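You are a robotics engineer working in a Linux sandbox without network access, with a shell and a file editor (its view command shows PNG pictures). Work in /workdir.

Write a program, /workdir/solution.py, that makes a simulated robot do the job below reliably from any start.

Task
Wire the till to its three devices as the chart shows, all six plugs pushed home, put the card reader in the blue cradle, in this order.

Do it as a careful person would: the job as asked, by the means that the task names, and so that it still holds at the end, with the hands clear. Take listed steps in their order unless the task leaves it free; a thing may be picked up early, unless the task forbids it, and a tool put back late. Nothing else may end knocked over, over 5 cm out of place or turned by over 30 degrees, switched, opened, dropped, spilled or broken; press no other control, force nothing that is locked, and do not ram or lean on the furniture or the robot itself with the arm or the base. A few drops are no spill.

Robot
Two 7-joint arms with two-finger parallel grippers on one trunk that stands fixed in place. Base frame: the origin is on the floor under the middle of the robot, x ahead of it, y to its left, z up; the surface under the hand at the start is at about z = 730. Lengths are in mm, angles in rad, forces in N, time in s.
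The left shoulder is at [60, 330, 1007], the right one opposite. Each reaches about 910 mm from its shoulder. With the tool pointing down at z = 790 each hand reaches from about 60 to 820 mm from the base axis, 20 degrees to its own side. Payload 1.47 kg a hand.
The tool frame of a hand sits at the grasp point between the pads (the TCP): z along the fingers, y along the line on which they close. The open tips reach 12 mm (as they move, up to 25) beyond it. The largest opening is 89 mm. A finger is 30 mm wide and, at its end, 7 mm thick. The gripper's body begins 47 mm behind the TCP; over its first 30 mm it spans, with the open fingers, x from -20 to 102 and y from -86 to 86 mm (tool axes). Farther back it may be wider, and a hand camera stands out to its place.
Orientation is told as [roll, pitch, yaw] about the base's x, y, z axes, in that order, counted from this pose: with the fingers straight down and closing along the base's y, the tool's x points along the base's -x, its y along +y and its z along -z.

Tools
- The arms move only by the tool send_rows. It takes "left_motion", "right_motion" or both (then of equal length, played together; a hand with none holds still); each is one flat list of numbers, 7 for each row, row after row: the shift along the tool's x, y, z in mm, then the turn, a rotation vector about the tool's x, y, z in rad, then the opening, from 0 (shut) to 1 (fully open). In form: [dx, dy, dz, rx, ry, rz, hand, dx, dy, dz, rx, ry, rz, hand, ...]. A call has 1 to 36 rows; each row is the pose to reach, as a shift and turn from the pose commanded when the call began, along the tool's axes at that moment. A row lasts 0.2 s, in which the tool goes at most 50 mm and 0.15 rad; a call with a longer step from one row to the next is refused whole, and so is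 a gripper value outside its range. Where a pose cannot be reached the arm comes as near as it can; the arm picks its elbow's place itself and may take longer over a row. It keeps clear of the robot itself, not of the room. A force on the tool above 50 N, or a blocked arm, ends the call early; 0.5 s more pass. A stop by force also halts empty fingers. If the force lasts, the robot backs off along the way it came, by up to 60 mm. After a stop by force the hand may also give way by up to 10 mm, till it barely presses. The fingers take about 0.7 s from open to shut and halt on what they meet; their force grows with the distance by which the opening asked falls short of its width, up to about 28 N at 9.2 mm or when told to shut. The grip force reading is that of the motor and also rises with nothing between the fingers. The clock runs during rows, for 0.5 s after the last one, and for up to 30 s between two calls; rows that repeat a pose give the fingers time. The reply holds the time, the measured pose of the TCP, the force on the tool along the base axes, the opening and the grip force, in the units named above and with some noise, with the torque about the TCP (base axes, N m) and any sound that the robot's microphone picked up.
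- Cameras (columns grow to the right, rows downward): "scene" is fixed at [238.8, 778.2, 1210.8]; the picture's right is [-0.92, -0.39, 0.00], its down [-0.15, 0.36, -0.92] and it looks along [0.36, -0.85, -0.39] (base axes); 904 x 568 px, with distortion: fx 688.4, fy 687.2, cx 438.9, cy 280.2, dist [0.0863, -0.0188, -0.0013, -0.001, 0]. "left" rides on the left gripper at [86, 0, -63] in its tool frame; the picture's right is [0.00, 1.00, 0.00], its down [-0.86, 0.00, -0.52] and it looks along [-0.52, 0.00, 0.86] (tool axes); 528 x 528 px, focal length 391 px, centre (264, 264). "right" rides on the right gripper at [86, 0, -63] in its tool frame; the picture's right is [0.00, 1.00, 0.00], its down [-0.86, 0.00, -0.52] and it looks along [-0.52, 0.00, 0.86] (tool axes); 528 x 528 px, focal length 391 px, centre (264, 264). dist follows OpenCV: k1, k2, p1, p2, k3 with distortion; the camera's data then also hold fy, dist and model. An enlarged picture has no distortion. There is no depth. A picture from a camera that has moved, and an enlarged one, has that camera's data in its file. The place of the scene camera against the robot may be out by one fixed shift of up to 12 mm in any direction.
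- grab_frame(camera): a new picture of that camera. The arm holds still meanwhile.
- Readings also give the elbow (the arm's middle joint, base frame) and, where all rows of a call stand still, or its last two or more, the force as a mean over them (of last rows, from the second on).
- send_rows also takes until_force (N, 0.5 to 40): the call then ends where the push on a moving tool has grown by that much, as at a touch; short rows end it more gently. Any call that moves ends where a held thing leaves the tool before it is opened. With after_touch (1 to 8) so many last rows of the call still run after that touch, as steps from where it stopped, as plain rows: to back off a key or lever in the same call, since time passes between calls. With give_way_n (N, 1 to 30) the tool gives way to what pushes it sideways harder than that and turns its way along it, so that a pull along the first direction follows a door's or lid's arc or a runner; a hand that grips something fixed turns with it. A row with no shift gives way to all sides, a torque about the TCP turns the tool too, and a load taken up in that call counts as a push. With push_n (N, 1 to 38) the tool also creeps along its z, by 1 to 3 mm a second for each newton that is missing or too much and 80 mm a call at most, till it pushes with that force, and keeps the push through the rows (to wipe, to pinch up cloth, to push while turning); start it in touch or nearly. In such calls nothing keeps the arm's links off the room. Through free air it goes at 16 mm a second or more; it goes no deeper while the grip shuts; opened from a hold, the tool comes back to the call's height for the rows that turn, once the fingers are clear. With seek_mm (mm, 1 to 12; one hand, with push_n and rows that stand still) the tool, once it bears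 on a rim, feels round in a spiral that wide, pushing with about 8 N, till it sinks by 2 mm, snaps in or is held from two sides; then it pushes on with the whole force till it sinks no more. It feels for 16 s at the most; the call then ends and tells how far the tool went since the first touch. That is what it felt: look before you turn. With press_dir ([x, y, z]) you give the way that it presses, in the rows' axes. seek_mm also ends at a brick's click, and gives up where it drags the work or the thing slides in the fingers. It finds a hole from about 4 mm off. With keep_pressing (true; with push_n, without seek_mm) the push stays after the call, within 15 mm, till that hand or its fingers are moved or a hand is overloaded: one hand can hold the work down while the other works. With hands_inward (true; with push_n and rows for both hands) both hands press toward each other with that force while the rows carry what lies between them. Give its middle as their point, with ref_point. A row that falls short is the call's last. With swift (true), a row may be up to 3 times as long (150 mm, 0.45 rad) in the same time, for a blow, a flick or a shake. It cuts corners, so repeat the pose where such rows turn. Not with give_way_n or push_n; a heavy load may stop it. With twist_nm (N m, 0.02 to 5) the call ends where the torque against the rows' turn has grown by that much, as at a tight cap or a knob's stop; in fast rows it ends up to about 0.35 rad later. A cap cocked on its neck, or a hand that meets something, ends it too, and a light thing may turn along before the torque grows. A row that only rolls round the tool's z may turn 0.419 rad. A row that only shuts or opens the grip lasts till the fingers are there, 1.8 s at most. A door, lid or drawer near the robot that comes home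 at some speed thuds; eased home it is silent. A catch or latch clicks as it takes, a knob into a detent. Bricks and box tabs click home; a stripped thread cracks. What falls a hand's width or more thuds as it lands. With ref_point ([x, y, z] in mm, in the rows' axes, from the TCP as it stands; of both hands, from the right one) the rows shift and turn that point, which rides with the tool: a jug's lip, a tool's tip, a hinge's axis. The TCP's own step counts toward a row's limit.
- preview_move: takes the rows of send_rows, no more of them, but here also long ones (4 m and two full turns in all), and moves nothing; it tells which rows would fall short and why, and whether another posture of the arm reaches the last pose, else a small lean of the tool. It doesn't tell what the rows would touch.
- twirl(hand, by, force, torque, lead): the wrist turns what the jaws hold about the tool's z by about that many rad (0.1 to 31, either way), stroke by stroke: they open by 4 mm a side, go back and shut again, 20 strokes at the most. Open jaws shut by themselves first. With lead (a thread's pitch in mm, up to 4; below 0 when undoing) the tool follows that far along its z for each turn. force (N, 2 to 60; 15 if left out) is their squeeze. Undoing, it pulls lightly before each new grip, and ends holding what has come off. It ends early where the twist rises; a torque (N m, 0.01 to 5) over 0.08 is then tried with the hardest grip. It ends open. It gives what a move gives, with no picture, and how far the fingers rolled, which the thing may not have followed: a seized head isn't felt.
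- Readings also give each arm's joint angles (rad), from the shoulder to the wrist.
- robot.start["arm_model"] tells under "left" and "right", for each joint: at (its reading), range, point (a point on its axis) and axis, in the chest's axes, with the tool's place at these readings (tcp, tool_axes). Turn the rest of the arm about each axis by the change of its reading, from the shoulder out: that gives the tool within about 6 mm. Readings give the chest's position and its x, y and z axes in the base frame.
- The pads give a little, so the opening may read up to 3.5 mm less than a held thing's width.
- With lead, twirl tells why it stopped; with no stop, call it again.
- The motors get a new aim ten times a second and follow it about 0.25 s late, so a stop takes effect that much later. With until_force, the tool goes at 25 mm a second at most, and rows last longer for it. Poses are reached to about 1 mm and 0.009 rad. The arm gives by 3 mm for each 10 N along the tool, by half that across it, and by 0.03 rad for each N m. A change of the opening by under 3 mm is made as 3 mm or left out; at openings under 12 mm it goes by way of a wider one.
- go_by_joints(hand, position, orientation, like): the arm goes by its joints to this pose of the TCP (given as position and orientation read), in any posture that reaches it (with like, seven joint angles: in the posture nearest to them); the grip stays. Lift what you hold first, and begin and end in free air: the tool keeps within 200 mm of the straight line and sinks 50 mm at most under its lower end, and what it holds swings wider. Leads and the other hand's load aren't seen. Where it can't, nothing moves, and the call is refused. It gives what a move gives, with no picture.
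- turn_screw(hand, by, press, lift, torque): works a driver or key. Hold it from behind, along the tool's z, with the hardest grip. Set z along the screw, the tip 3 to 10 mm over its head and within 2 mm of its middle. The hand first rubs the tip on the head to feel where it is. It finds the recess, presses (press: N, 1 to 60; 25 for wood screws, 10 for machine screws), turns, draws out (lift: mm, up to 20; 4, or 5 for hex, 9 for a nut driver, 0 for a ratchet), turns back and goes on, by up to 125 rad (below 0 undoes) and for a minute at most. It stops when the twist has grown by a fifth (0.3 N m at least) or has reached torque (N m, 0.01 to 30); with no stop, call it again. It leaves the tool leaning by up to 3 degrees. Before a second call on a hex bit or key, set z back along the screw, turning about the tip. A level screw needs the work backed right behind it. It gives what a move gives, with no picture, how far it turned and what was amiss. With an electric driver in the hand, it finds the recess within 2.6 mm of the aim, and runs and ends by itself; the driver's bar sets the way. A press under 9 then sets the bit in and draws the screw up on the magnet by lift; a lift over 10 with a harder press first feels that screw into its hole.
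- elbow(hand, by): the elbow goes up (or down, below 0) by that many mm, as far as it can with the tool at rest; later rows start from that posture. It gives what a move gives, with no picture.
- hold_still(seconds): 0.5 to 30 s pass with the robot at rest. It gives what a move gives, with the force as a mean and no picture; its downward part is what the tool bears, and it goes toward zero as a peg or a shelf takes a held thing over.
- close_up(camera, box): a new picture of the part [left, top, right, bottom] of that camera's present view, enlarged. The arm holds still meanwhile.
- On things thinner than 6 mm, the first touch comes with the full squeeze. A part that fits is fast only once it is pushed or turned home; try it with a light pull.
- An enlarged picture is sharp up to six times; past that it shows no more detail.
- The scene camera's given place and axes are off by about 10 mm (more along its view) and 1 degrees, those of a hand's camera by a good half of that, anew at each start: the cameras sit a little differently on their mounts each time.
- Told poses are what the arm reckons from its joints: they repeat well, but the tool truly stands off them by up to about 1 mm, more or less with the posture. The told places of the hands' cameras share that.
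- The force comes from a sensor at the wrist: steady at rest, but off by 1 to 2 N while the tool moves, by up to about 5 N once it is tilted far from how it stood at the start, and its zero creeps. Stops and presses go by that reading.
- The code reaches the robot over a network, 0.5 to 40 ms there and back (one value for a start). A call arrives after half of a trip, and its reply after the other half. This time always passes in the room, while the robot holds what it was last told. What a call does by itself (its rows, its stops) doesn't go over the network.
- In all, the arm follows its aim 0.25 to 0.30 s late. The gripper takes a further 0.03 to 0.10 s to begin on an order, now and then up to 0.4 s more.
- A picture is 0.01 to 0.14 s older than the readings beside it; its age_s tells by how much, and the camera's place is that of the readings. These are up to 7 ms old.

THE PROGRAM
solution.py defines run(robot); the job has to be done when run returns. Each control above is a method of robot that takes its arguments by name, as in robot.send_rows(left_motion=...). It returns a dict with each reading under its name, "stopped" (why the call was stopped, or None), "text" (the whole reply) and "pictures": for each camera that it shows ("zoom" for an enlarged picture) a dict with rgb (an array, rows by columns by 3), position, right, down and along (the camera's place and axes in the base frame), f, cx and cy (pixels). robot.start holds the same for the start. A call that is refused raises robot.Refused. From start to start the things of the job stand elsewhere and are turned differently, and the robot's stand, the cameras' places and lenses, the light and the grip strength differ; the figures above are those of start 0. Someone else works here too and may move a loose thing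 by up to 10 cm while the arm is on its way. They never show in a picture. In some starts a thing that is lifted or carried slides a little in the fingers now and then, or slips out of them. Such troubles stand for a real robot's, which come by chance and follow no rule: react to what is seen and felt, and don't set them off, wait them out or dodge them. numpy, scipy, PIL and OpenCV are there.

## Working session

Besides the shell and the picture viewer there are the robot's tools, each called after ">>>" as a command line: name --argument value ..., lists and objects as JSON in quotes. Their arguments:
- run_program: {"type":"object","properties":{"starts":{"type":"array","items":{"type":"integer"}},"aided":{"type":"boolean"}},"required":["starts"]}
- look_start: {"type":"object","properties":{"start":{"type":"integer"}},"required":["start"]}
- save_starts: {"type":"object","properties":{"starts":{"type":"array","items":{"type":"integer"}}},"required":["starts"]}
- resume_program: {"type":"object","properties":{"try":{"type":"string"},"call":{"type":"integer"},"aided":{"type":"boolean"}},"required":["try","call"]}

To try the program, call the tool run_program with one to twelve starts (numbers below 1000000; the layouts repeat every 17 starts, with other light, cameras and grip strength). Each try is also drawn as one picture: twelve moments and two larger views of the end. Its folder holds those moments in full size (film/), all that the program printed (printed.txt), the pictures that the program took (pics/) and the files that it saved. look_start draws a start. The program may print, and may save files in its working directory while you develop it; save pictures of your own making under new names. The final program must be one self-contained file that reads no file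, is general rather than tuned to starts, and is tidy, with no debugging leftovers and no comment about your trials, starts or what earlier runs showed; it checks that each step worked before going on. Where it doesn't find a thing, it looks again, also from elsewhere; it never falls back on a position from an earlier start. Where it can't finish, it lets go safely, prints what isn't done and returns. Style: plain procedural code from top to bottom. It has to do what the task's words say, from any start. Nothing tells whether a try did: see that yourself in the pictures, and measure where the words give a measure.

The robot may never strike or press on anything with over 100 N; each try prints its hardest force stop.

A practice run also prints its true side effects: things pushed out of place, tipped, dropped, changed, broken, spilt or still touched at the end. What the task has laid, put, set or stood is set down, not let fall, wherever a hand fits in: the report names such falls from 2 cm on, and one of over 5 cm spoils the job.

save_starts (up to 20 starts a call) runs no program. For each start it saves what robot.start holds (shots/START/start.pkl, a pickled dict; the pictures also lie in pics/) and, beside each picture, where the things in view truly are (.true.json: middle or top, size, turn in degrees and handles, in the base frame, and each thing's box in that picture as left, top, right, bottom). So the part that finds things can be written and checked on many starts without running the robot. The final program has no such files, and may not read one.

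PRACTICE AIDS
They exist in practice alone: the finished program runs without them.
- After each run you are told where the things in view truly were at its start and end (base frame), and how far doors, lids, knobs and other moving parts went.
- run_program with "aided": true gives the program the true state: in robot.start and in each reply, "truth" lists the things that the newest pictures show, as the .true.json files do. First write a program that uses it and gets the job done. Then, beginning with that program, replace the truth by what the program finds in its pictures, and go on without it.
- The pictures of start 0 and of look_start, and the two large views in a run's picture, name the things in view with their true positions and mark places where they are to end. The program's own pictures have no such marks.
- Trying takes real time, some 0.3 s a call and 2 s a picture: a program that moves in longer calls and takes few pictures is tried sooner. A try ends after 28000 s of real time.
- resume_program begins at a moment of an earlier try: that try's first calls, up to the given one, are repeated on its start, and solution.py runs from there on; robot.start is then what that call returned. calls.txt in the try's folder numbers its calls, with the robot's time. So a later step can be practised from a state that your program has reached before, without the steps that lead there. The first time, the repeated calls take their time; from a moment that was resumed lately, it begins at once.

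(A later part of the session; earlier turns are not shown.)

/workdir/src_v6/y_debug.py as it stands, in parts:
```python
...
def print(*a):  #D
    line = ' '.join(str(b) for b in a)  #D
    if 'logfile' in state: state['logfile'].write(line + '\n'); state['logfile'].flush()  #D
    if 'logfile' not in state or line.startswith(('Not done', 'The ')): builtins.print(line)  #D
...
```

View /workdir/m.jpg

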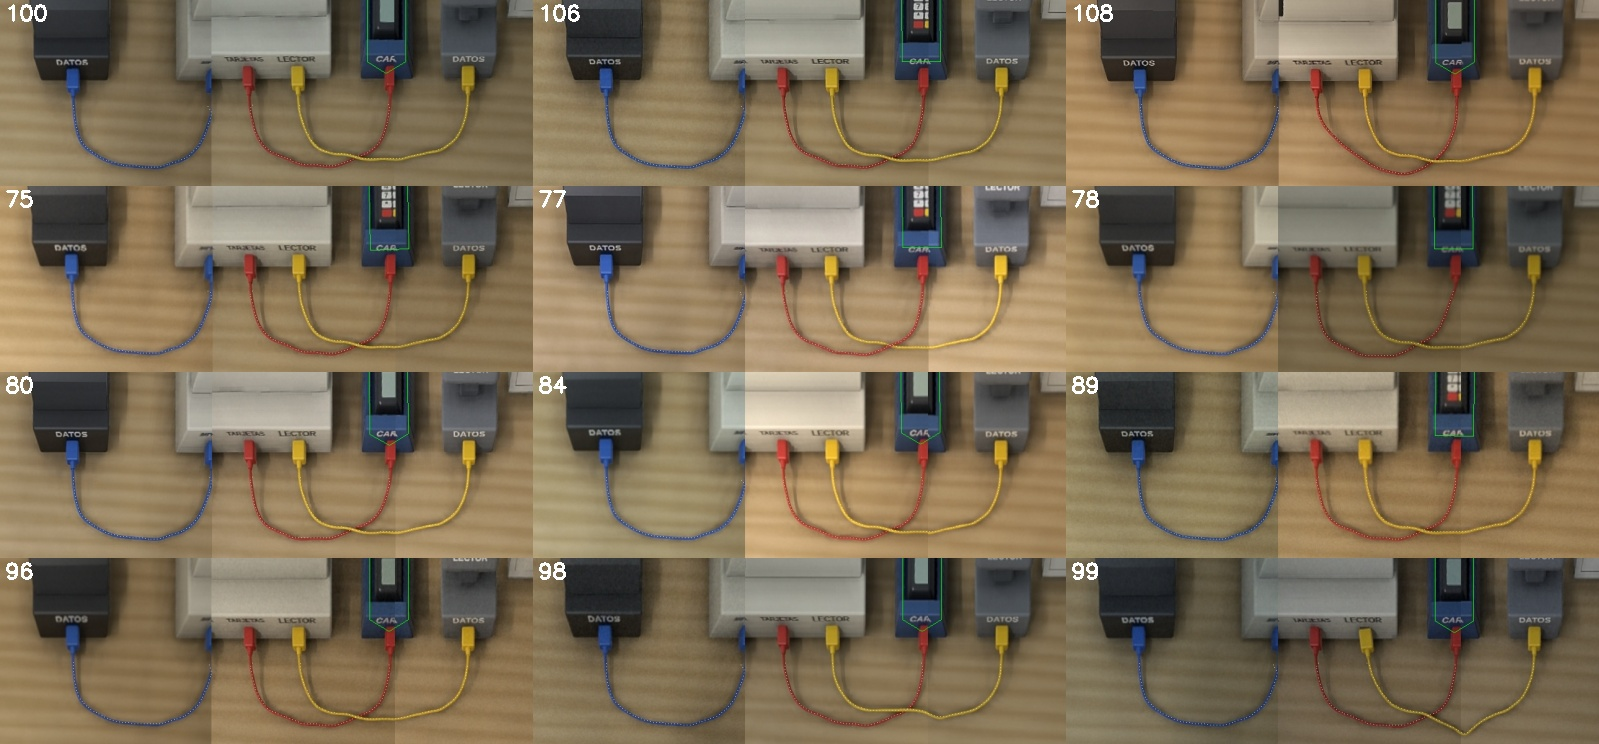

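```bash
cd /workdir && cat src/g_b_order.py src/g_c_plugs.py
```

```text
# ---------------------------------------------------------------- the order of the work
# Moves are thought through on a sketch of the counter in complex numbers, from the origin. An end of
# a lead is (middle, direction); a layout has the end for each of SOCKETS; `under` holds the pairs
# (lower, upper) of leads that cross; a step is (which end, where to, whether it is lifted). Costs are
# in about the effort of moving a plug once more.

def sketched(pose):
    return complex(*np.round(pose[0] - state["origin"])[:2]), complex(*np.round(pose[1][:2, 0], 2))


@functools.cache
def seat(index):
    return complex(-PLUG_LENGTH / 2, SOCKET_ROW[SOCKETS[index]]), 1 + 0j


def on_axis(end, *lengths):
    return end[0] + end[1] * np.array(lengths)


def gap(points, others):
    return np.abs(np.subtract.outer(points, others)).min()


def bent_cable(length, ends):
    """The curve that a springy cable takes between two plugs; it grows where it would not reach."""
    first, last = (on_axis(end, -25)[0] for end in ends)
    share = (np.arange(50) + 0.5) / 50
    headings = np.pi + np.angle(ends[0][1]) * (1 - share) + (np.pi + np.angle(ends[1][1])) * share
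    waves = np.array([share * (1 - share), share * (1 - share) * (1 - 2 * share)])
    for _ in range(8):
        links = np.exp(1j * headings) * max(length, 1.15 * abs(last - first)) / len(share)
        miss, slopes = last - first - links.sum(), waves @ (1j * links)
        change = np.linalg.lstsq([slopes.real, slopes.imag], [miss.real, miss.imag], rcond=None)[0] @ waves
        headings += change / max(1.0, 2 * np.abs(change).max())
    return first + np.cumsum(links) + miss * share


def sketch_course(lead, ends):
    """Points along a lead from tip to tip: as it was seen, or else as it is likely to lie."""
    if (lead, ends) not in state["courses"]:
        state["courses"][lead, ends] = bent_cable(LEADS[SOCKETS[2 * lead][0]]["cable"], ends)
    return np.r_[on_axis(ends[0], 24, 12, 0, -9, -17), state["courses"][lead, ends], on_axis(ends[1], -17, -9, 0, 12, 24)]


def bars(end, index):
    """Whether a loose plug takes the room that the hand needs before a socket."""
    points = on_axis(end, -25, 0, 25) - seat(index)[0]
    return np.any((np.abs(points.imag) < 42) & (points.real > -85))


@functools.cache
def own_trouble(index, before, after):
    """What a move of one end of a lead costs for that lead itself."""
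    lead, goal, mate = index // 2, after[index % 2], after[1 - index % 2]
    mate_seated = mate == seat(index ^ 1)
    stretch = abs(on_axis(goal, -25)[0] - on_axis(mate, -25)[0]) / LEADS[SOCKETS[index][0]]["cable"]
    span = (after[0][0] - after[1][0]).imag
    overhang = FREE_STRETCH[0, 0] - sketch_course(lead, after).real.min()
    return (np.interp(stretch, [0.78, 0.92, 1.0, 1.5], [0, 0.7, 2.0, 6.0]) * (1 + 5 * mate_seated) + np.interp(span, [-40, 60, 130], [5.0, 1.2, 0])
            + max(overhang, 0) / 150 + 4 * (goal == seat(index) and not mate_seated and bars(mate, index)))


@functools.cache
def mutual_trouble(index, before, after, lifted, other, their_ends, beneath):
    """What may go wrong with another lead when one end moves, and whether the two cross afterwards."""
    start, goal = before[index % 2], after[index % 2]
    old, new, theirs = sketch_course(index // 2, before), sketch_course(index // 2, after), sketch_course(other, their_ends)
    loose = [end for number, end in enumerate(their_ends) if end != seat(2 * other + number)]
    corners = [on_axis(start, -20)[0]] + [complex(min(end[0].real, -75) - 20, end[0].imag) for end in (start, goal)] + [on_axis(goal, -20)[0]]
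    way = np.interp(np.linspace(0, 3, 50), [0, 0.5, 2.5, 3], corners)
    passes_over = gap(way, theirs) < 8
    cost = np.interp(gap(on_axis(start, -15, 0), theirs), [22, 45], [1.0 * lifted, 0])
    cost += np.interp(gap(on_axis(goal, -15, 0), theirs), [18, 30], [1.0, 0])
    swept = np.r_[old, new[::-1], way[::-1]] if index % 2 == 0 else np.r_[old, way, new[::-1]]
    for end in loose:
        if abs(np.angle((swept - end[0]) * np.roll(swept - end[0], 1).conj()).sum()) > 3:
            passes_over |= gap(end[0], way) < 60
            cost += np.interp(gap(end[0], way), [20, 45], [2.0, 3.0])
        else:
            nearness = [np.interp(gap(on_axis(end, -15, 0, 20), course), [5, 35], [2.5, 0]) for course in (np.r_[new, way], old)]
            cost += max(nearness[0] - 0.7 * nearness[1], 0)
        cost += 4 * (bars(end, index) if goal == seat(index) else gap(on_axis(end, -25, 0, 25), on_axis(goal, -25, 0, 25)) < 40)
    if beneath and lifted:
        must_part = SOCKETS[index][0] == "blue" or SOCKETS[2 * other][0] == "blue"
        buried = np.interp(gap(on_axis(start, 12, -10, -30), theirs), [15, 50], [1, 0])
        cost += 0.7 + buried * (8 - 2 * len(loose)) + passes_over * (10 if must_part else 2 + 1.5 * len(loose))
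    crossing = gap(new, theirs) < 12
    return cost + 0.2 * crossing * len(loose), crossing


def after_step(layout, under, step):
    """The trouble that a step brings, and the layout and crossings that it leaves."""
    index, goal, lifted = step
    lead, moved = index // 2, layout[:index] + (goal,) + layout[index + 1:]
    before, after = layout[2 * lead:2 * lead + 2], moved[2 * lead:2 * lead + 2]
    total = own_trouble(index, before, after)
    for other in {0, 1, 2} - {lead}:
        cost, crossing = mutual_trouble(index, before, after, lifted, other, layout[2 * other:2 * other + 2], (lead, other) in under)
        total += 1.4 * cost
        if not crossing:
            under = under - {(lead, other), (other, lead)}
        elif (lead, other) not in under:
            under = under | {(other, lead)}
    return total, moved, under


def series_cost(sketch, steps, limit=np.inf):
    """What a series of steps costs; the sum is given up once it passes `limit`."""
    layout, under = sketch["layout"], sketch["under"]
    total = 0.0 if steps[0] in sketch["ready"] else 20.0
    for step in steps:
        index = step[0]
        total += sketch["efforts"][step] if step[1] != seat(index) else 20 * (layout[index] in sketch["awkward"])
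        trouble, layout, under = after_step(layout, under, step)
        total += trouble
        if total > limit:
            return np.inf
    return total


def needful(steps):
    """The series without the steps of a plug that come after its push into the socket."""
    return [step for number, step in enumerate(steps) if (step[0], seat(step[0]), True) not in steps[:number]]


def varied(steps, shifts, dice):
    """The series with a step put elsewhere, dropped or aimed elsewhere, or with one more."""
    steps, place, kind = list(steps), dice.randrange(len(steps)), dice.random()
    index, goal, _ = steps[place]
    if kind < 0.25 and shifts[index]:
        steps.insert(dice.randint(0, place), dice.choice(shifts[index]))
    elif kind < 0.5 or goal == seat(index):
        steps.insert(dice.randrange(len(steps)), steps.pop(place))
    elif kind < 0.65:
        del steps[place]
    else:
        steps[place] = min(dice.choices(shifts[index], k=dice.choice((1, 6))), key=lambda step: abs(step[1][0] - goal[0]))
    return varied(needful(steps), shifts, dice) if dice.random() < 0.3 else needful(steps)


def rate_first_steps(sketch):
    """The steps that can be made now, each with the cost of the best series found that begins with it.

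    The series are found by annealing; the first round goes on from the one that was planned last.
    """
    pushes = [(index, seat(index), True) for index, end in enumerate(sketch["layout"]) if end != seat(index)]
    shifts = {push[0]: [step for step in sketch["efforts"] if step[0] == push[0]] for push in pushes}
    dice, rated, best, least = random.Random(0), {}, None, np.inf
    for attempt in range(2 * len(pushes)):
        known = [step for step in state["series"] if attempt == 0 and (step in sketch["efforts"] or step in pushes)]
        steps = needful(known + dice.sample(pushes, len(pushes)))
        cost = series_cost(sketch, steps)
        for heat in np.geomspace(0.3 if known else 3.0, 0.05, 900 * len(pushes)):
            if cost < least:
                best, least = steps, cost
            trial = varied(steps, shifts, dice)
            trial_cost = series_cost(sketch, trial, cost + heat * dice.expovariate(1.0))
            if trial_cost < np.inf:
                steps, cost = trial, trial_cost
                rated[steps[0]] = min(cost, rated.get(steps[0], np.inf))
    state["series"] = best
    print('  series', round(least, 2), ' '.join('BBRRYY'[i] + '12'[i % 2] + ('' if g == seat(i) else '(%d,%d)' % (g[0].real, g[0].imag)) + '~' * (not l) for i, g, l in best), set(sketch['under']))  #D
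    for first in sketch["ready"]:
        rests = [best] + [best[:number] + best[number + 1:] for number, step in enumerate(best) if step in shifts[first[0]]]
        rated[first] = min([series_cost(sketch, needful([first] + rest)) for rest in rests] + [rated.get(first, np.inf)])
    return sorted(((rated[first], first) for first in sketch["ready"]), key=lambda pair: pair[0])


def sketch_scene(scene):
    """The layout and the crossings as they were seen; a plug that was not seen counts as seated."""
    layout = tuple(seat(index) if socket in state["seated"] or socket not in scene["ends"] else sketched(scene["ends"][socket])
                   for index, socket in enumerate(SOCKETS))
    state["courses"], under = {}, set()
    own_trouble.cache_clear()
    mutual_trouble.cache_clear()
    for lead, colour in enumerate(LEADS):
        if colour in scene["courses"]:
            state["courses"][lead, layout[2 * lead:2 * lead + 2]] = (scene["courses"][colour][::6] - state["origin"]) @ [1, 1j, 0]
    for (lead, colour), (other, their_colour) in itertools.permutations(enumerate(LEADS), 2):
        if scene["covering"].get((colour, their_colour), 0) > max(scene["covering"].get((their_colour, colour), 0), 1.2):
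            under.add((lead, other))
    return {"layout": layout, "under": frozenset(under), "efforts": {}, "ready": {}, "awkward": set()}


# ---------------------------------------------------------------- plans for the plugs

def plug_grips(scene, plug):
    """Low grips where the table beside the plug is bare, high ones to pass over cables."""
    width = LEADS[plug["colour"]]["width"]
    low = 1.2 + (SOCKET_HEIGHT - PLUG_HEIGHT / 2) * (plug["socket"] in state["ajar"])
    styles = [(-7.0, low, 0.17, 0, 0.0), (-7.0, low, 0.33, 0, 0.6), (-7.0, low, 0.17, 1, 1.0), (-15.0, low, 0.17, 0, 1.5),
              (8.0, low, 0.1, 0, 0.6), (0.0, low + 4.5, 0.0, 0, 1.0), (0.0, low + 4.0, 0.12, 0, 1.3)]
    return grips(scene, plug, plug["pose"], width, (width + 18, width + 9), styles)


def cable_grips(scene, plug):
    """Ways to take the cable a little behind a plug."""
    course = scene["courses"].get(plug["colour"], [])[::-1 if SOCKETS.index(plug["socket"]) % 2 else 1]
    found = []
    for run in range(25, min(len(course) - 12, 190), 10):
        pose = course[run], turned(heading(course[run - 12] - course[run + 12]))
        found += grips(scene, plug, pose, 4.0, (24.0,), [(0.0, 0.3, lean, 0, run / 100 + 2 * lean) for lean in (0.0, 0.12)])
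        if len(found) > 8:
            break
    return found


def in_the_open(pose):
    """Whether a plug left at this pose is clear of the devices and of the counter's edges."""
    place = pose[0] - state["origin"]
    return FREE_STRETCH[0, 0] + 45 < place[0] < -65 and FREE_STRETCH[0, 1] + 70 < place[1] < FREE_STRETCH[1, 1] - 70


def plan_insert(scene, plug, home):
    firm = [grip for grip in plug["grips"] if grip["style"][0] < 0]
    plan = cheapest(firm, [shifted(home, np.array([-70, 0, 25])), home], fixed_boxes(DEVICE_BOXES + BORDER_BOXES))
    return plan and dict(plan, do=insert_plug, thing=plug)


def plan_shift(scene, plug, spot):
    """Lay a plug down elsewhere: out of the way, turned round or within the other hand's reach."""
    plan = cheapest(plug["grips"][:6], [spot], obstacles(scene, plug))
    return plan and dict(plan, do=shift_plug, thing=plug, spot=spot)


def plan_pull(scene, plug, spot):
    """Draw a plug that the fingers cannot get at into the open, by its cable."""
    plans, draw = [], spot[0] - plug["pose"][0]
    for grip in plug["cable grips"]:
        pose = compose(grip["tool"], grip["hold"])
        if pose[0][0] + draw[0] > state["origin"][0] + FREE_STRETCH[0, 0] + 10:
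            plans.append(cheapest([grip], [shifted(pose, draw / 2), shifted(pose, draw)], obstacles(scene, plug)))
    plan = min(filter(None, plans), key=lambda plan: plan["cost"], default=None)
    return plan and dict(plan, do=pull_plug, thing=plug, spot=spot)


def add_steps(sketch, scene, plug):
    """Enter what can be done with a plug: the effort of each shift, and for steps open now their planner and goal."""
    pose, home, index = plug["pose"], seated_pose(plug["socket"]), SOCKETS.index(plug["socket"])
    effort = 1.0 + state["shifts"].count(plug["socket"])
    moves = []
    for x, y in itertools.product((-100.0, -145.0, -190.0), np.arange(-450.0, 500.0, 30.0)) if plug["grips"] else []:
        spot = state["origin"] + [x, y, PLUG_HEIGHT / 2], np.eye(3)
        distance = np.linalg.norm(spot[0] - pose[0])
        if 35 - 60 * angle_between(pose[1], spot[1]) < distance < 330:
            moves.append((effort + distance / 1000, plan_shift, spot))
    if not plug["grips"] or plug["covered"] or setbacks(pose[0], None) > 1:
        plug["cable grips"] = cable_grips(scene, plug)
        hemmed_in = pose[0][0] > state["origin"][0] - 25
        back, slants = (np.pi, [0.0]) if hemmed_in else (heading(-pose[1][:, 0]), [0.0, -0.5, 0.5, -1.0, 1.0])
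        moves += [(effort + abs(length - 80) / 300 + abs(slant), plan_pull, shifted(pose, length * turned(back + slant)[:, 0]))
                  for length, slant in itertools.product(range(50, 190, 15), slants)]
    for cost, planner, spot in moves:
        step = index, sketched(spot), planner is plan_shift
        if in_the_open(spot):
            sketch["efforts"][step] = cost
            if distance_to(patch(spot, (-35, 30), (-30, 30), 10.0), obstacles(scene, plug)) > 5:
                sketch["ready"][step] = planner, plug, spot
    if not plan_insert(scene, plug, home):
        sketch["awkward"].add(sketch["layout"][index])
    elif distance_to(patch(shifted(home, -14 * Z), (-73, 15), (-30, 30), 8.0), loose_boxes(scene, plug)) > 3:
        sketch["ready"][index, seat(index), True] = plan_insert, plug, home


def plan_plugs(scene):
    """The move that costs least, counting the moves that have to come after it."""
    sketch, best = sketch_scene(scene), None
    for plug in scene["plugs"]:
        add_steps(sketch, scene, plug)
    for cost, step in rate_first_steps(sketch) if sketch["ready"] else []:
        if best and cost > best["cost"]:
            break
        planner, plug, pose = sketch["ready"][step]
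        plan = planner(scene, plug, pose)
        if plan and (best is None or cost + 0.4 * plan["cost"] < best["cost"]):
            best = dict(plan, cost=cost + 0.4 * plan["cost"])
            print('  plan', planner.__name__, plug['socket'], (pose[0] - state['origin']).round(), plan['grip']['hand'], np.round(plan['grip']['style'], 2), round(cost, 2), round(plan['cost'], 2))  #D
    return best
```

```bash
cd /workdir && cat src/a_head.py src/b_arms.py; sed -n 1,130p src/h_do.py | tail -50
```

```text
"""Wire the till to its printer, cradle and scanner, then lay the card reader in the cradle.

Lengths are in mm, angles in rad, forces in N. A pose is a pair (position, axes), with the
axes as the columns of a matrix. Plugs and the reader have x along their length and z up.
"""
import functools
import itertools
import random

import cv2
import numpy as np
from scipy import ndimage, sparse, special
from scipy.optimize import least_squares
from scipy.spatial.transform import Rotation

# The leads as the chart shows them: the device each one serves, its plugs and its sockets.
LEADS = {
    "blue": {"device": "printer", "width": 19.0, "tip": 9.0, "cable": 347.0, "hole": (13.1, 5.6), "corner": 0.1},
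    "red": {"device": "cradle", "width": 15.0, "tip": 10.0, "cable": 347.0, "hole": (6.5, 6.5), "corner": 3.25},
    "yellow": {"device": "scanner", "width": 19.0, "tip": 13.0, "cable": 381.0, "hole": (13.1, 9.0), "corner": 0.1},
}
PLUG_LENGTH, PLUG_HEIGHT, PLUG_ROUNDING, SLEEVE_LENGTH, CABLE_HEIGHT = 30.0, 15.0, 3.3, 10.0, 4.0
# The devices stand in a row with their sockets toward the robot: mm to the left of the till's middle socket.
SOCKET_ROW = {("blue", "printer"): 290.0, ("blue", "till"): 75.0, ("red", "till"): 0.0,
              ("yellow", "till"): -75.0, ("red", "cradle"): -215.0, ("yellow", "scanner"): -345.0}
SOCKETS = [socket for colour in LEADS for socket in SOCKET_ROW if socket[0] == colour]
SOCKET_HEIGHT, SOCKET_RIM = 24.0, 0.75
READER_SIZE = np.array([118.0, 56.0, 28.0])
# The room the devices take, from the table under the till's middle socket: depth, left, height (from, to).
DEVICE_BOXES = [
    (0, 200, -112, 112, 0, 49), (33, 200, -108, 108, 0, 133),                                   # till
    (0, 150, 235, 345, 0, 49), (28, 150, 237, 343, 0, 130),                                     # printer
    (0, 22, -258, -172, 0, 50), (0, 165, -257, -173, 0, 38), (154, 165, -257, -173, 0, 43),     # cradle
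    (0, 92, -384, -306, 0, 47), (31, 97, -379, -311, 0, 141),                                   # scanner
]
# The goods at both ends of the free stretch of counter, and the boards that lean behind it.
BORDER_BOXES = [(-152, 1, -800, -544, 0, 27), (-122, -28, -800, -562, 0, 114), (-270, 200, 590, 800, 0, 70),
                (190, 330, -230, 260, 0, 270), (99, 300, -800, -408, 0, 80), (140, 300, -800, -408, 0, 330)]
FREE_STRETCH = np.array([[-262.0, -545.0], [130.0, 590.0]])
POCKET = np.array([88.0, 0.0, 6.0])  # the floor of the cradle's pocket, from its socket

X, Y, Z = np.eye(3)
TOOL_DOWN = np.diag([-1.0, 1.0, -1.0])
SIDE = {"left": 1, "right": -1}
FULL_OPENING = 89.0
TRAVEL_HEIGHT = 225.0
MOST_STRAIN = 1.0
HOVER = 90.0
CARRY_FORCE, PUSH_FORCE = 5.5, 31.0
MAP_STEP = 2.0
CAMERA_PLACE = np.array([86.2, 0.0, -63.3])
CAMERA_AXES = np.array([[0, 1, 0], [-0.8556, 0, -0.5177], [-0.5177, 0, 0.8556]]).T
# Straight pieces of one open finger's outline in the tool frame; the other is its mirror image.
FINGER_EDGES = np.array([
    [[9.0, 44.4, 10.85], [-10.0, 44.4, 10.85]],
    [[-14.32, 44.4, 6.0], [-14.32, 44.4, -14.0]],
    [[15.4, 51.6, 10.0], [15.4, 51.6, 0.0]],
    [[15.4, 47.0, 11.0], [15.4, 49.5, 11.0]],
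])

state = {}


# ---------------------------------------------------------------- geometry

def turned(yaw, pitch=0.0, roll=0.0):
    return Rotation.from_euler("xyz", [roll, pitch, yaw]).as_matrix()


def tool_axes(yaw, lean=0.0):
    """Fingers down, closing across the heading `yaw`, their tips leaning ahead by `lean`."""
    return turned(yaw, -lean) @ TOOL_DOWN


def heading(direction):
    return float(np.arctan2(direction[1], direction[0]))


def unit(vectors):
    return vectors / (np.linalg.norm(vectors, axis=-1, keepdims=True) + 1e-9)


def compose(outer, inner):
    return outer[0] + outer[1] @ inner[0], outer[1] @ inner[1]


def inverse(pose):
    return -pose[1].T @ pose[0], pose[1].T


def shifted(pose, shift):
    return pose[0] + shift, pose[1]


def nudged(pose, step):
    """The pose after a shift and a turn along its own axes."""
    return compose(pose, (step[:3], cv2.Rodrigues(step[3:6])[0]))


def angle_between(axes, other):
    return float(np.linalg.norm(cv2.Rodrigues(axes.T @ other)[0]))


def box_distance(points, half, rounding=0.0):
    """Signed distance of points from a rounded box about the origin."""
    outside = np.abs(points) - half + rounding
    return np.linalg.norm(np.maximum(outside, 0), axis=-1) + np.minimum(outside.max(axis=-1), 0) - rounding


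# ---------------------------------------------------------------- arms

def act(control, **arguments):
    state["reply"] = getattr(state["robot"], control)(**arguments)
    state["heard"] += "".join(line for line in state["reply"]["text"].splitlines() if line.startswith("heard"))
    trace(control, arguments)  #D
    return state["reply"]


def tool_pose(hand):
    roll, pitch, yaw = state["reply"][hand + "_orientation"]
    return np.array(state["reply"][hand + "_position"], float), turned(yaw, pitch, roll) @ TOOL_DOWN


def grip_width(hand):
    return state["reply"][hand + "_gripper_width"]


def joint_angles(hand):
    return np.array(state["reply"][hand + "_joint angles"], float)


def arm_chain(hand, joints):
    """The tool's pose, and each joint's place and axis, at these joint angles."""
    start = state["robot"].start
    model = start["arm_model"][hand]
    place, axes = np.array(start["chest position"], float), np.array(start["chest axes"], float).T
    points, directions = [], []
    for point, axis, angle in zip(np.array(model["point"]), np.array(model["axis"]), joints - model["at"]):
        points.append(place + axes @ point)
        directions.append(axes @ axis)
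        axes = axes @ cv2.Rodrigues(axis * angle)[0]
        place = points[-1] - axes @ point
    return (place + axes @ model["tcp"], axes @ np.array(model["tool_axes"]).T), np.array(points), np.array(directions)


def solve_arm(hand, pose, wrist):
    """Joint angles for a tool pose with the last joint near `wrist`, and how strained that posture is."""
    model = state["robot"].start["arm_model"][hand]
    low, high = np.array(model["range"]).T
    azimuth = heading(pose[0] - model["point"][0])
    roll = np.pi + SIDE[hand] * (heading(np.cross(pose[1][:, 1], Z)) - azimuth)
    roll += 2 * np.pi * np.round((wrist - roll) / (2 * np.pi))
    joints = np.clip([-SIDE[hand] * azimuth, 0.4, 0.0, 1.8, 0.0, 1.3, roll], low, high)
    for _ in range(40):
        reached, points, directions = arm_chain(hand, joints)
        error = np.r_[pose[0] - reached[0], 300 * cv2.Rodrigues(pose[1] @ reached[1].T)[0].ravel()]
        slope = np.r_[np.cross(directions, reached[0] - points).T, 300 * directions.T]
        cramp = joints - np.clip(joints, low + 0.4, high - 0.4)
        strain = np.r_[0.5 * joints[2], 3 * cramp]
        easing = np.r_[0.5 * np.eye(7)[[2]], 3 * np.diag(cramp != 0), 0.5 * np.eye(7)]
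        step = np.linalg.lstsq(np.r_[slope / 10, easing], np.r_[error / 10, -strain, np.zeros(7)], rcond=None)[0]
        joints = np.clip(joints + step / max(1.0, np.abs(step).max() / 0.4), low, high)
        if np.abs(step).max() < 0.004:
            break
    stretch = 2.5 * max(1.05 - joints[3], 0.0)
    return joints, np.linalg.norm(strain) + stretch if np.linalg.norm(error) < 2 else np.inf


def path_strain(hand, poses, wrist):
    """The posture at the first pose and the worst strain along the poses."""
    first, worst = None, 0.0
    for pose in poses:
        joints, strain = solve_arm(hand, pose, wrist)
        first, worst, wrist = joints if first is None else first, max(worst, strain), joints[6]
        if worst > MOST_STRAIN:
            return first, np.inf
    return first, worst


def row_to(hand, pose):
    shift, axes = compose(inverse(tool_pose(hand)), pose)
    return np.r_[shift, cv2.Rodrigues(axes)[0].ravel()]


def move(hand, pose, opening=None, step=45.0, rest=0, **options):
    """A straight move of the tool, with the fingers going to `opening`; tells whether it got there."""
    if opening is not None:
        state["opening"][hand] = opening
    whole = row_to(hand, pose)
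    count = int(np.clip(np.ceil(max(np.linalg.norm(whole[:3]) / step, np.linalg.norm(whole[3:]) / 0.12)), 1, 36 - rest))
    shares = [(row + 1) / count for row in range(count)] + [1.0] * rest
    rows = [float(value) for share in shares for value in (*(whole * share), state["opening"][hand] / FULL_OPENING)]
    reply = act("send_rows", **{hand + "_motion": rows}, **options)
    place, axes = tool_pose(hand)
    return not reply["stopped"] and np.linalg.norm(place - pose[0]) < 4 and angle_between(axes, pose[1]) < 0.04


def set_fingers(hand, opening):
    state["opening"][hand] = opening
    act("send_rows", **{hand + "_motion": [0.0] * 6 + [opening / FULL_OPENING]})
    return grip_width(hand)


def overhead(pose):
    """The pose raised, and drawn back, to where the hand is over everything on the counter."""
    rise = max(state["table"] + TRAVEL_HEIGHT - pose[0][2], 0.0)
    return shifted(pose, np.array([-0.5 * rise, 0.0, rise]))


def swing(hand, pose, wrist=None):
    """Bring an empty hand to a pose from above, by its joints."""
    if tool_pose(hand)[0][2] < state["table"] + TRAVEL_HEIGHT - 10:
        move(hand, overhead(tool_pose(hand)))
    above, now = overhead(pose), joint_angles(hand)[6]
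    postures = [solve_arm(hand, above, side) for side in ((-2.5, 2.5) if wrist is None else (wrist,))]
    joints = min(postures, key=lambda posture: posture[1] + 0.1 * abs(posture[0][6] - now))[0]
    orientation = Rotation.from_matrix(above[1] @ TOOL_DOWN).as_euler("xyz")
    for detour in (False, True):
        try:
            if detour:
                move(hand, (resting_place(hand), tool_pose(hand)[1]))
            act("go_by_joints", hand=hand, position=above[0].tolist(), orientation=orientation.tolist(), like=joints.tolist())
            break
        except state["robot"].Refused as refusal:
            print('refused', hand, above[0].round(), refusal)  #D
            if detour:
                return False
    return move(hand, pose)


def resting_place(hand):
    return np.array([320.0, SIDE[hand] * 520.0, 1060.0])


def rest(hand):
    """Take a hand out of the way, without unwinding its wrist."""
    if np.linalg.norm(tool_pose(hand)[0] - resting_place(hand)) > 20:
        wrist = np.sign(joint_angles(hand)[6])
        swing(hand, (resting_place(hand), tool_axes(SIDE[hand] * (0.63 - 0.4 * wrist))), 2.5 * wrist)


def travel(hand, pose, wrist=None):
    """Bring an empty hand to a pose, fingers wide open, with the other hand out of its way."""
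    rest("left" if hand == "right" else "right")
    state["busy"], state["opening"][hand] = hand, FULL_OPENING
    return swing(hand, pose, wrist)


    if seen <= 0.4:
        return None
    return pose[0], plug["pose"][1] if plug["socket"] in state["ajar"] else turned(heading(pose[1][:, 0]), dip(pose))


def take_plug(plug, grip):
    """Pick a plug up by its sides; gives the grip as it turned out, or None."""
    view = hover(grip)
    pose = view and see_loose_plug(view, plug)
    grip = pose and reaimed(grip, pose)
    if grip is None:
        return None
    hand = grip["hand"]
    if reach_down(grip):
        state["load"] = grip
        width = set_fingers(hand, 0.0)
        print('  width', width)  #D
        if width > grip["width"] + 1.2 and over_table(hand, width) < CABLE_HEIGHT:
            set_fingers(hand, grip["opening"])
            move(hand, shifted(tool_pose(hand), 4.5 * Z))
            width = set_fingers(hand, 0.0)
        if -3.0 < width - grip["width"] < 1.2:
            if grip["style"][1] < CABLE_HEIGHT:
                pose = shifted(pose, along_sight(view, pose[0], state["table"] + PLUG_HEIGHT / 2 + 12 * abs(dip(pose))))
            grip["hold"] = compose(inverse(tool_pose(hand)), pose)
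            return grip
    let_go(hand, grip["opening"])
    return None


def still_held(grip):
    return -4 < grip_width(grip["hand"]) - grip["width"] < 0.11 * grip["width"]


def held_pose(grip):
    return compose(tool_pose(grip["hand"]), grip["hold"])


def carry(grip, poses, step=25.0):
    """Take the held thing through these poses, stopping if it catches or slips out."""
    for pose in poses:
        goal = holding(grip, pose)
        if not (move(grip["hand"], goal, step=step, until_force=CARRY_FORCE) and still_held(grip)):
            return False
    return True


def way_to(grip, goal, height, back):
    """Poses that lift the held thing to `height`, keep it `back` from the devices and end over the goal."""
    start, limit = held_pose(grip), state["origin"][0] - back
```

View /workdir/runs/016_start99/d11_scene.jpg

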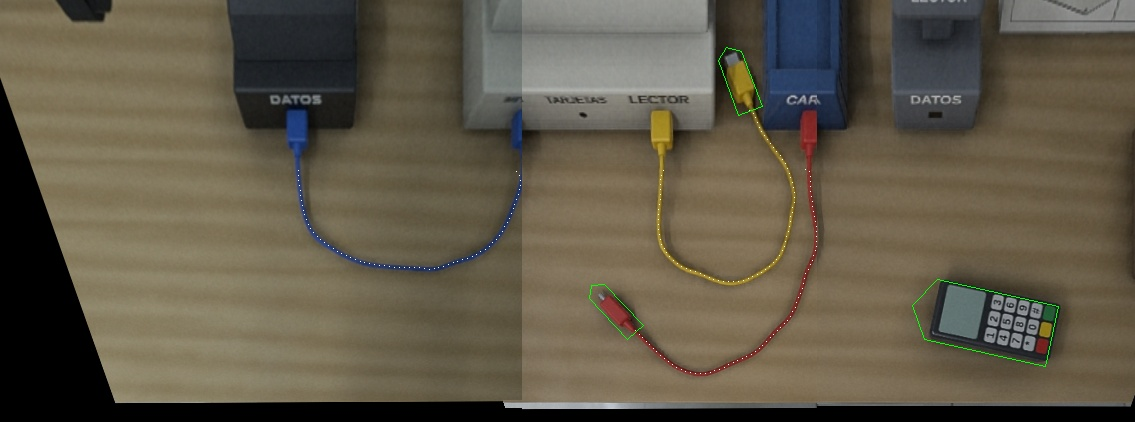

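```bash
cd /workdir && grep -l "pop" runs/*/log.txt; grep -h "heard" runs/*/log.txt | sed 's/.*\[\(.heard.*\)\]/\1/' | sort | uniq -c | sort -rn | head; cat > sstat.py <<'EOF'
import glob,re,sys,numpy as np
rows=[]
for f in sorted(glob.glob('runs/01[2-9]_*/log.txt')+glob.glob('runs/02*_*/log.txt')):
    L=open(f).read().split('\n')
    for i,l in enumerate(L):
        m=re.match(r"\s+seated\? \('(\w+)', '(\w+)'\) \[(.*?)\] \[(.*?)\] ([\d.]+)",l)
        if m:
            o=np.array(m[3].split(),float); r=np.array(m[4].split(),float)
            close=L[i+1].startswith('RESULT')
            rows.append((f,i,m[1],m[2],o,r,float(m[5]),close))
print(len(rows))
for close in (True,False):
    R=[r for r in rows if r[7]==close and r[6]>0.45]
    O=np.array([r[4] for r in R]); A=np.array([r[5] for r in R])
    print('close' if close else 'top',len(R))
    for n,v in zip('x y z rx ry rz'.split(),np.c_[O,A].T):
        print('  ',n,np.percentile(v,[0,0.5,2,50,98,99.5,100]).round(3))
    for r in R:
        if abs(r[5][2])>0.04 or r[4][0]<-1.0 or abs(r[4][1])>2.2: print('    ',r[0][5:-8],r[1],r[2],r[3],r[4],r[5],r[6])
EOF
python sstat.py
```

```text
runs/007_start0/log.txt
runs/007_start7/log.txt
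runs/010_start0/log.txt
runs/011_start34/log.txt
runs/012_start66/log.txt
    341 'heard: snap'
      4 'heard: pop'
      1 'heard: pop, pop'
      1    698 l send [630.3, -165.0, 776.0] [-0.007, -0.162, 0.002] F[-9.5, -5.6, -1.8] w14.8 j3,7 -0.066,-2.381   ['left hand out of reach, approached as far as the arm can: row 1 (row 1: the arm is stretched; short by 4.0 mm and 0.0 rad)', 'heard: snap']
      1    476 r send [632.7, -164.9, 776.4] [-0.009, -0.078, 0.003] F[-0.5, 0.1, -0.3] w14.8 j3,7 0.248,-2.674 {'push_n': 24.0, 'seek_mm': 3.0} stopped in row 5 (right hand): it sank and bears again, or is held from two sides; the commanded pose is now t ['the right tool went since the first touch: [7.6, -0.2, 0.7]', 'heard: snap']
      1    382 r send [682.6, 0.6, 777.2] [-0.021, -0.101, 0.005] F[-1.9, -0.2, 0.3] w15.2 j3,7 0.147,-2.529 {'push_n': 24.0, 'seek_mm': 3.0} stopped in row 5 (right hand): it sank and bears again, or is held from two sides; the commanded pose is now t ['the right tool went since the first touch: [7.8, 0.3, 1.4]', 'heard: snap']
      1    371 r send [631.5, 50.5, 776.3] [-0.016, -0.103, 0.002] F[-1.4, 0.5, -0.1] w14.8 j3,7 0.136,-2.416 {'push_n': 24.0, 'seek_mm': 3.0} stopped in row 5 (right hand): it sank and bears again, or is held from two sides; the commanded pose is now t ['the right tool went since the first touch: [8.0, 0.1, 0.7]', 'heard: snap']
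      1    309 r send [631.8, 125.5, 776.6] [-0.011, -0.092, 0.003] F[-2.1, -0.1, 0.4] w19.2 j3,7 0.136,-2.381 {'push_n': 24.0, 'seek_mm': 3.0} stopped in row 5 (right hand): it sank and bears again, or is held from two sides; the commanded pose is now t ['the right tool went since the first touch: [8.3, 0.3, 1.0]', 'heard: snap']
      1    233 r send [683.6, -215.3, 778.1] [-0.012, -0.063, 0.002] F[-2.0, -0.4, 0.1] w15.2 j3,7 0.874,-2.48 {'push_n': 24.0, 'seek_mm': 3.0} stopped in row 5 (right hand): it sank and bears again, or is held from two sides; the commanded pose is now t ['the right tool went since the first touch: [7.7, 0.2, 1.2]', 'heard: snap']
      1    175 l send [682.1, 75.1, 776.7] [0.021, -0.136, -0.003] F[-1.3, -0.1, 0.1] w19.2 j3,7 0.18,-2.567 {'push_n': 24.0, 'seek_mm': 3.0} stopped in row 5 (left hand): it sank and bears again, or is held from two sides; the commanded pose is now th ['the left tool went since the first touch: [9.1, 0.3, 1.6]', 'heard: snap']
1782
close 225
   x [-6.15  -5.509 -1.203  1.74   3.046  3.527  4.81 ]
   y [-1.25  -0.858 -0.566  0.09   0.565  0.645  0.71 ]
   z [-1.79  -1.324 -1.211 -0.48   0.39   2.615  3.22 ]
   rx [-0.02  -0.02  -0.017 -0.003  0.011  0.014  0.018]
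   ry [-0.042 -0.038 -0.03  -0.014  0.013  0.098  0.102]
   rz [-0.01  -0.01  -0.008  0.001  0.007  0.009  0.01 ]
     012_start55 386 red till [-2.24 -0.37  0.39] [-0.001 -0.03   0.002] 1.0
     012_start55 672 red cradle [-5.28  0.26  2.62] [-0.004  0.102 -0.009] 1.0
     012_start55 1026 red cradle [-6.15  0.15  3.22] [-0.004  0.101 -0.009] 1.0
     012_start55 1523 red cradle [-5.54  0.32  2.58] [ 0.004  0.078 -0.01 ] 1.0
     012_start55 3017 blue till [-2.41  0.2   1.68] [0.006 0.009 0.002] 1.0
top 1554
   x [-7.27  -3.295 -2.895  1.27   3.27   3.972  4.18 ]
   y [-3.53  -2.096 -1.61   0.3    2.159  2.515  3.49 ]
   z [-1.    -0.612 -0.519 -0.14   0.17   0.262  0.34 ]
   rx [-0.033 -0.029 -0.025  0.017  0.045  0.047  0.05 ]
   ry [-0.019 -0.007 -0.003  0.011  0.025  0.03   0.039]
   rz [-0.019 -0.016 -0.013  0.008  0.03   0.034  0.11 ]
     012_start55 398 red till [-2.94  1.17 -0.09] [0.022 0.019 0.005] 0.75
     012_start55 684 red till [-3.09  1.26 -0.12] [0.033 0.013 0.027] 0.85
     012_start55 685 red cradle [-6.49 -0.13 -0.38] [-0.007  0.034  0.013] 0.95
     012_start55 753 red till [-3.19  1.47 -0.08] [0.028 0.012 0.026] 0.8
     012_start55 1038 red till [-3.23  1.04 -0.15] [0.024 0.017 0.024] 0.8
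     012_start55 1039 red cradle [-7.27 -0.21 -0.4 ] [-0.012  0.034  0.014] 0.95
     012_start55 1110 red till [-3.11  1.3  -0.09] [0.019 0.02  0.019] 0.7
     012_start55 1149 red till [-3.31  1.04 -0.11] [0.02  0.016 0.017] 0.65
     012_start55 1191 red till [-3.08  1.02 -0.17] [0.025 0.017 0.026] 0.75
     012_start55 1214 red till [-3.14  0.99 -0.14] [0.023 0.016 0.021] 0.7
     012_start55 1251 red till [-3.19  1.02 -0.1 ] [0.019 0.016 0.017] 0.8
     012_start55 1535 red till [-3.05  0.92 -0.12] [0.018 0.016 0.017] 0.65
     012_start55 1536 red cradle [-6.67 -0.18 -0.33] [-0.002  0.029  0.014] 0.95
     012_start55 1608 red till [-3.07  1.   -0.13] [0.018 0.016 0.019] 0.65
     012_start55 1645 red till [-3.19  1.31 -0.09] [0.027 0.017 0.019] 0.8
     012_start55 1922 red till [-3.    0.95 -0.14] [0.027 0.014 0.021] 0.85
     012_start55 1969 red till [-3.29  1.15 -0.15] [0.033 0.015 0.029] 0.9
     012_start55 2005 red till [-3.28  0.91 -0.15] [0.033 0.009 0.027] 0.8
     012_start55 2050 red till [-2.9   1.52 -0.05] [0.029 0.012 0.021] 0.85
     012_start55 2333 red till [-3.    1.02 -0.16] [0.027 0.015 0.029] 0.75
     012_start55 2622 red till [-3.11  0.92 -0.12] [0.021 0.015 0.021] 0.65
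     012_start55 2663 red till [-2.81  1.   -0.15] [0.026 0.013 0.027] 0.8
     012_start55 2702 red till [-3.22  1.06 -0.16] [0.033 0.011 0.03 ] 0.9
     012_start55 2832 red till [-3.    1.11 -0.12] [0.024 0.016 0.025] 0.8
     012_start55 2935 red till [-2.99  0.95 -0.14] [0.029 0.012 0.026] 0.9
     012_start55 3029 blue till [-4.95  0.2  -0.49] [0.001 0.039 0.004] 0.95
     012_start55 3030 red till [-3.02  1.11 -0.11] [0.032 0.011 0.029] 0.85
     012_start55 3130 blue till [-4.88  0.12 -0.43] [0.002 0.036 0.011] 0.95
     012_start55 3131 red till [-3.15  0.93 -0.13] [0.022 0.011 0.024] 0.75
     012_start55 3134 yellow scanner [-3.39  3.49 -0.41] [-0.012  0.014 -0.008] 1.0
     012_start55 3179 blue till [-4.97  0.19 -0.47] [0.001 0.037 0.007] 0.95
     012_start55 3180 red till [-2.92  1.16 -0.1 ] [0.029 0.013 0.034] 0.9
     012_start55 3183 yellow scanner [-3.06  3.46 -0.39] [-0.012  0.014 -0.004] 0.95
     012_start61 199 blue till [-1.61 -1.61  0.14] [0.002 0.024 0.004] 0.95
     012_start61 238 blue till [-1.44 -1.57  0.15] [ 0.001  0.019 -0.004] 0.95
     012_start61 272 blue till [-1.62 -1.61  0.13] [-0.002  0.024 -0.002] 0.95
     012_start61 365 blue till [-1.52 -1.76  0.16] [-0.001  0.023 -0.006] 0.95
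     012_start61 460 blue till [-1.72 -1.72  0.17] [ 0.001  0.018 -0.006] 0.95
     012_start61 559 blue till [-1.54 -1.48  0.1 ] [-0.     0.02  -0.002] 0.95
     012_start61 660 blue till [-1.53 -1.68  0.13] [-0.001  0.029 -0.006] 0.95
     012_start61 755 blue printer [-0.86 -2.48 -0.29] [0.017 0.01  0.009] 0.95
     012_start61 756 blue till [-2.03 -1.55  0.09] [-0.001  0.019 -0.008] 0.95
     012_start61 803 blue till [-1.35 -1.34  0.07] [-0.001  0.018 -0.013] 0.95
     012_start65 128 blue printer [1.79 2.44 0.07] [0.015 0.003 0.011] 0.9
     012_start65 199 blue printer [1.97 2.31 0.11] [ 0.016 -0.002  0.012] 0.9
     012_start65 302 blue printer [2.25 2.5  0.15] [ 0.018 -0.     0.015] 0.95
     012_start65 303 yellow till [ 0.69  2.53 -0.06] [0.042 0.013 0.017] 0.95
     012_start65 399 blue printer [1.85 2.27 0.14] [ 0.014 -0.002  0.011] 0.9
     012_start65 401 yellow till [ 0.93  2.56 -0.07] [0.04  0.013 0.017] 0.95
     012_start65 437 blue printer [1.9  2.34 0.16] [0.006 0.001 0.011] 0.95
     012_start65 439 yellow till [ 0.77  2.41 -0.08] [0.045 0.014 0.021] 0.95
     012_start65 669 blue printer [2.07 2.26 0.09] [0.017 0.001 0.013] 0.9
     012_start65 768 red till [1.31 2.41 0.18] [0.029 0.027 0.018] 0.95
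     012_start65 769 red cradle [-1.08  2.71 -0.37] [-0.006  0.004 -0.004] 0.95
     012_start65 770 yellow till [ 0.66  2.51 -0.04] [0.038 0.01  0.025] 0.95
     012_start65 820 red cradle [-0.98  2.35 -0.35] [-0.009  0.002 -0.009] 0.9
     012_start65 821 yellow till [ 0.78  2.27 -0.08] [0.039 0.017 0.022] 0.95
     012_start65 866 red till [1.45 2.3  0.17] [0.028 0.02  0.012] 0.95
     012_start65 867 red cradle [-0.8   2.53 -0.38] [-0.011  0.005 -0.006] 0.95
     012_start65 868 yellow till [ 1.17  2.33 -0.09] [0.041 0.012 0.018] 0.95
     015_start68 570 yellow till [-1.33 -1.47 -0.43] [0.045 0.016 0.016] 0.95
     015_start68 763 yellow till [-1.25 -1.78 -0.45] [0.045 0.013 0.02 ] 0.95
     015_start68 814 red till [-0.48 -2.22 -0.66] [0.033 0.018 0.023] 0.95
     015_start68 816 yellow till [-1.1  -1.99 -0.45] [0.045 0.01  0.017] 0.95
     015_start71 163 blue printer [ 1.17  2.36 -0.06] [0.024 0.018 0.015] 0.95
     015_start71 200 blue printer [ 1.2   2.32 -0.08] [0.029 0.018 0.011] 0.95
     015_start71 314 blue printer [ 1.28  2.3  -0.03] [0.025 0.014 0.009] 0.95
     015_start71 411 blue printer [1.43 2.37 0.01] [0.029 0.008 0.013] 0.95
     015_start71 451 blue printer [ 1.37  2.28 -0.05] [0.029 0.01  0.01 ] 0.95
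     015_start71 545 blue printer [ 0.92  2.3  -0.06] [0.024 0.014 0.013] 0.95
     015_start71 847 blue till [ 2.64  2.73 -0.68] [ 0.002  0.019 -0.001] 0.95
     015_start71 902 blue till [ 2.66  2.93 -0.74] [0.003 0.012 0.005] 0.95
     016_start108 665 blue printer [-2.48  1.14 -0.29] [0.023 0.013 0.015] 1.0
     016_start108 720 blue printer [-1.9   1.07 -0.29] [0.032 0.012 0.02 ] 0.95
     016_start77 781 red till [-1.23  0.54 -0.21] [0.022 0.025 0.016] 0.9
     016_start99 531 yellow till [-1.86 -3.53 -0.58] [0.027 0.016 0.11 ] 0.95
     016_start99 630 yellow till [-1.38 -2.86 -0.5 ] [0.034 0.013 0.107] 0.95
     016_start99 728 yellow till [-0.91 -1.46 -0.3 ] [0.025 0.    0.107] 0.95
     016_start99 792 yellow till [-1.53 -2.97 -0.53] [0.038 0.004 0.106] 0.95
     016_start99 846 yellow till [-1.77 -2.97 -0.49] [0.036 0.004 0.104] 0.95
```

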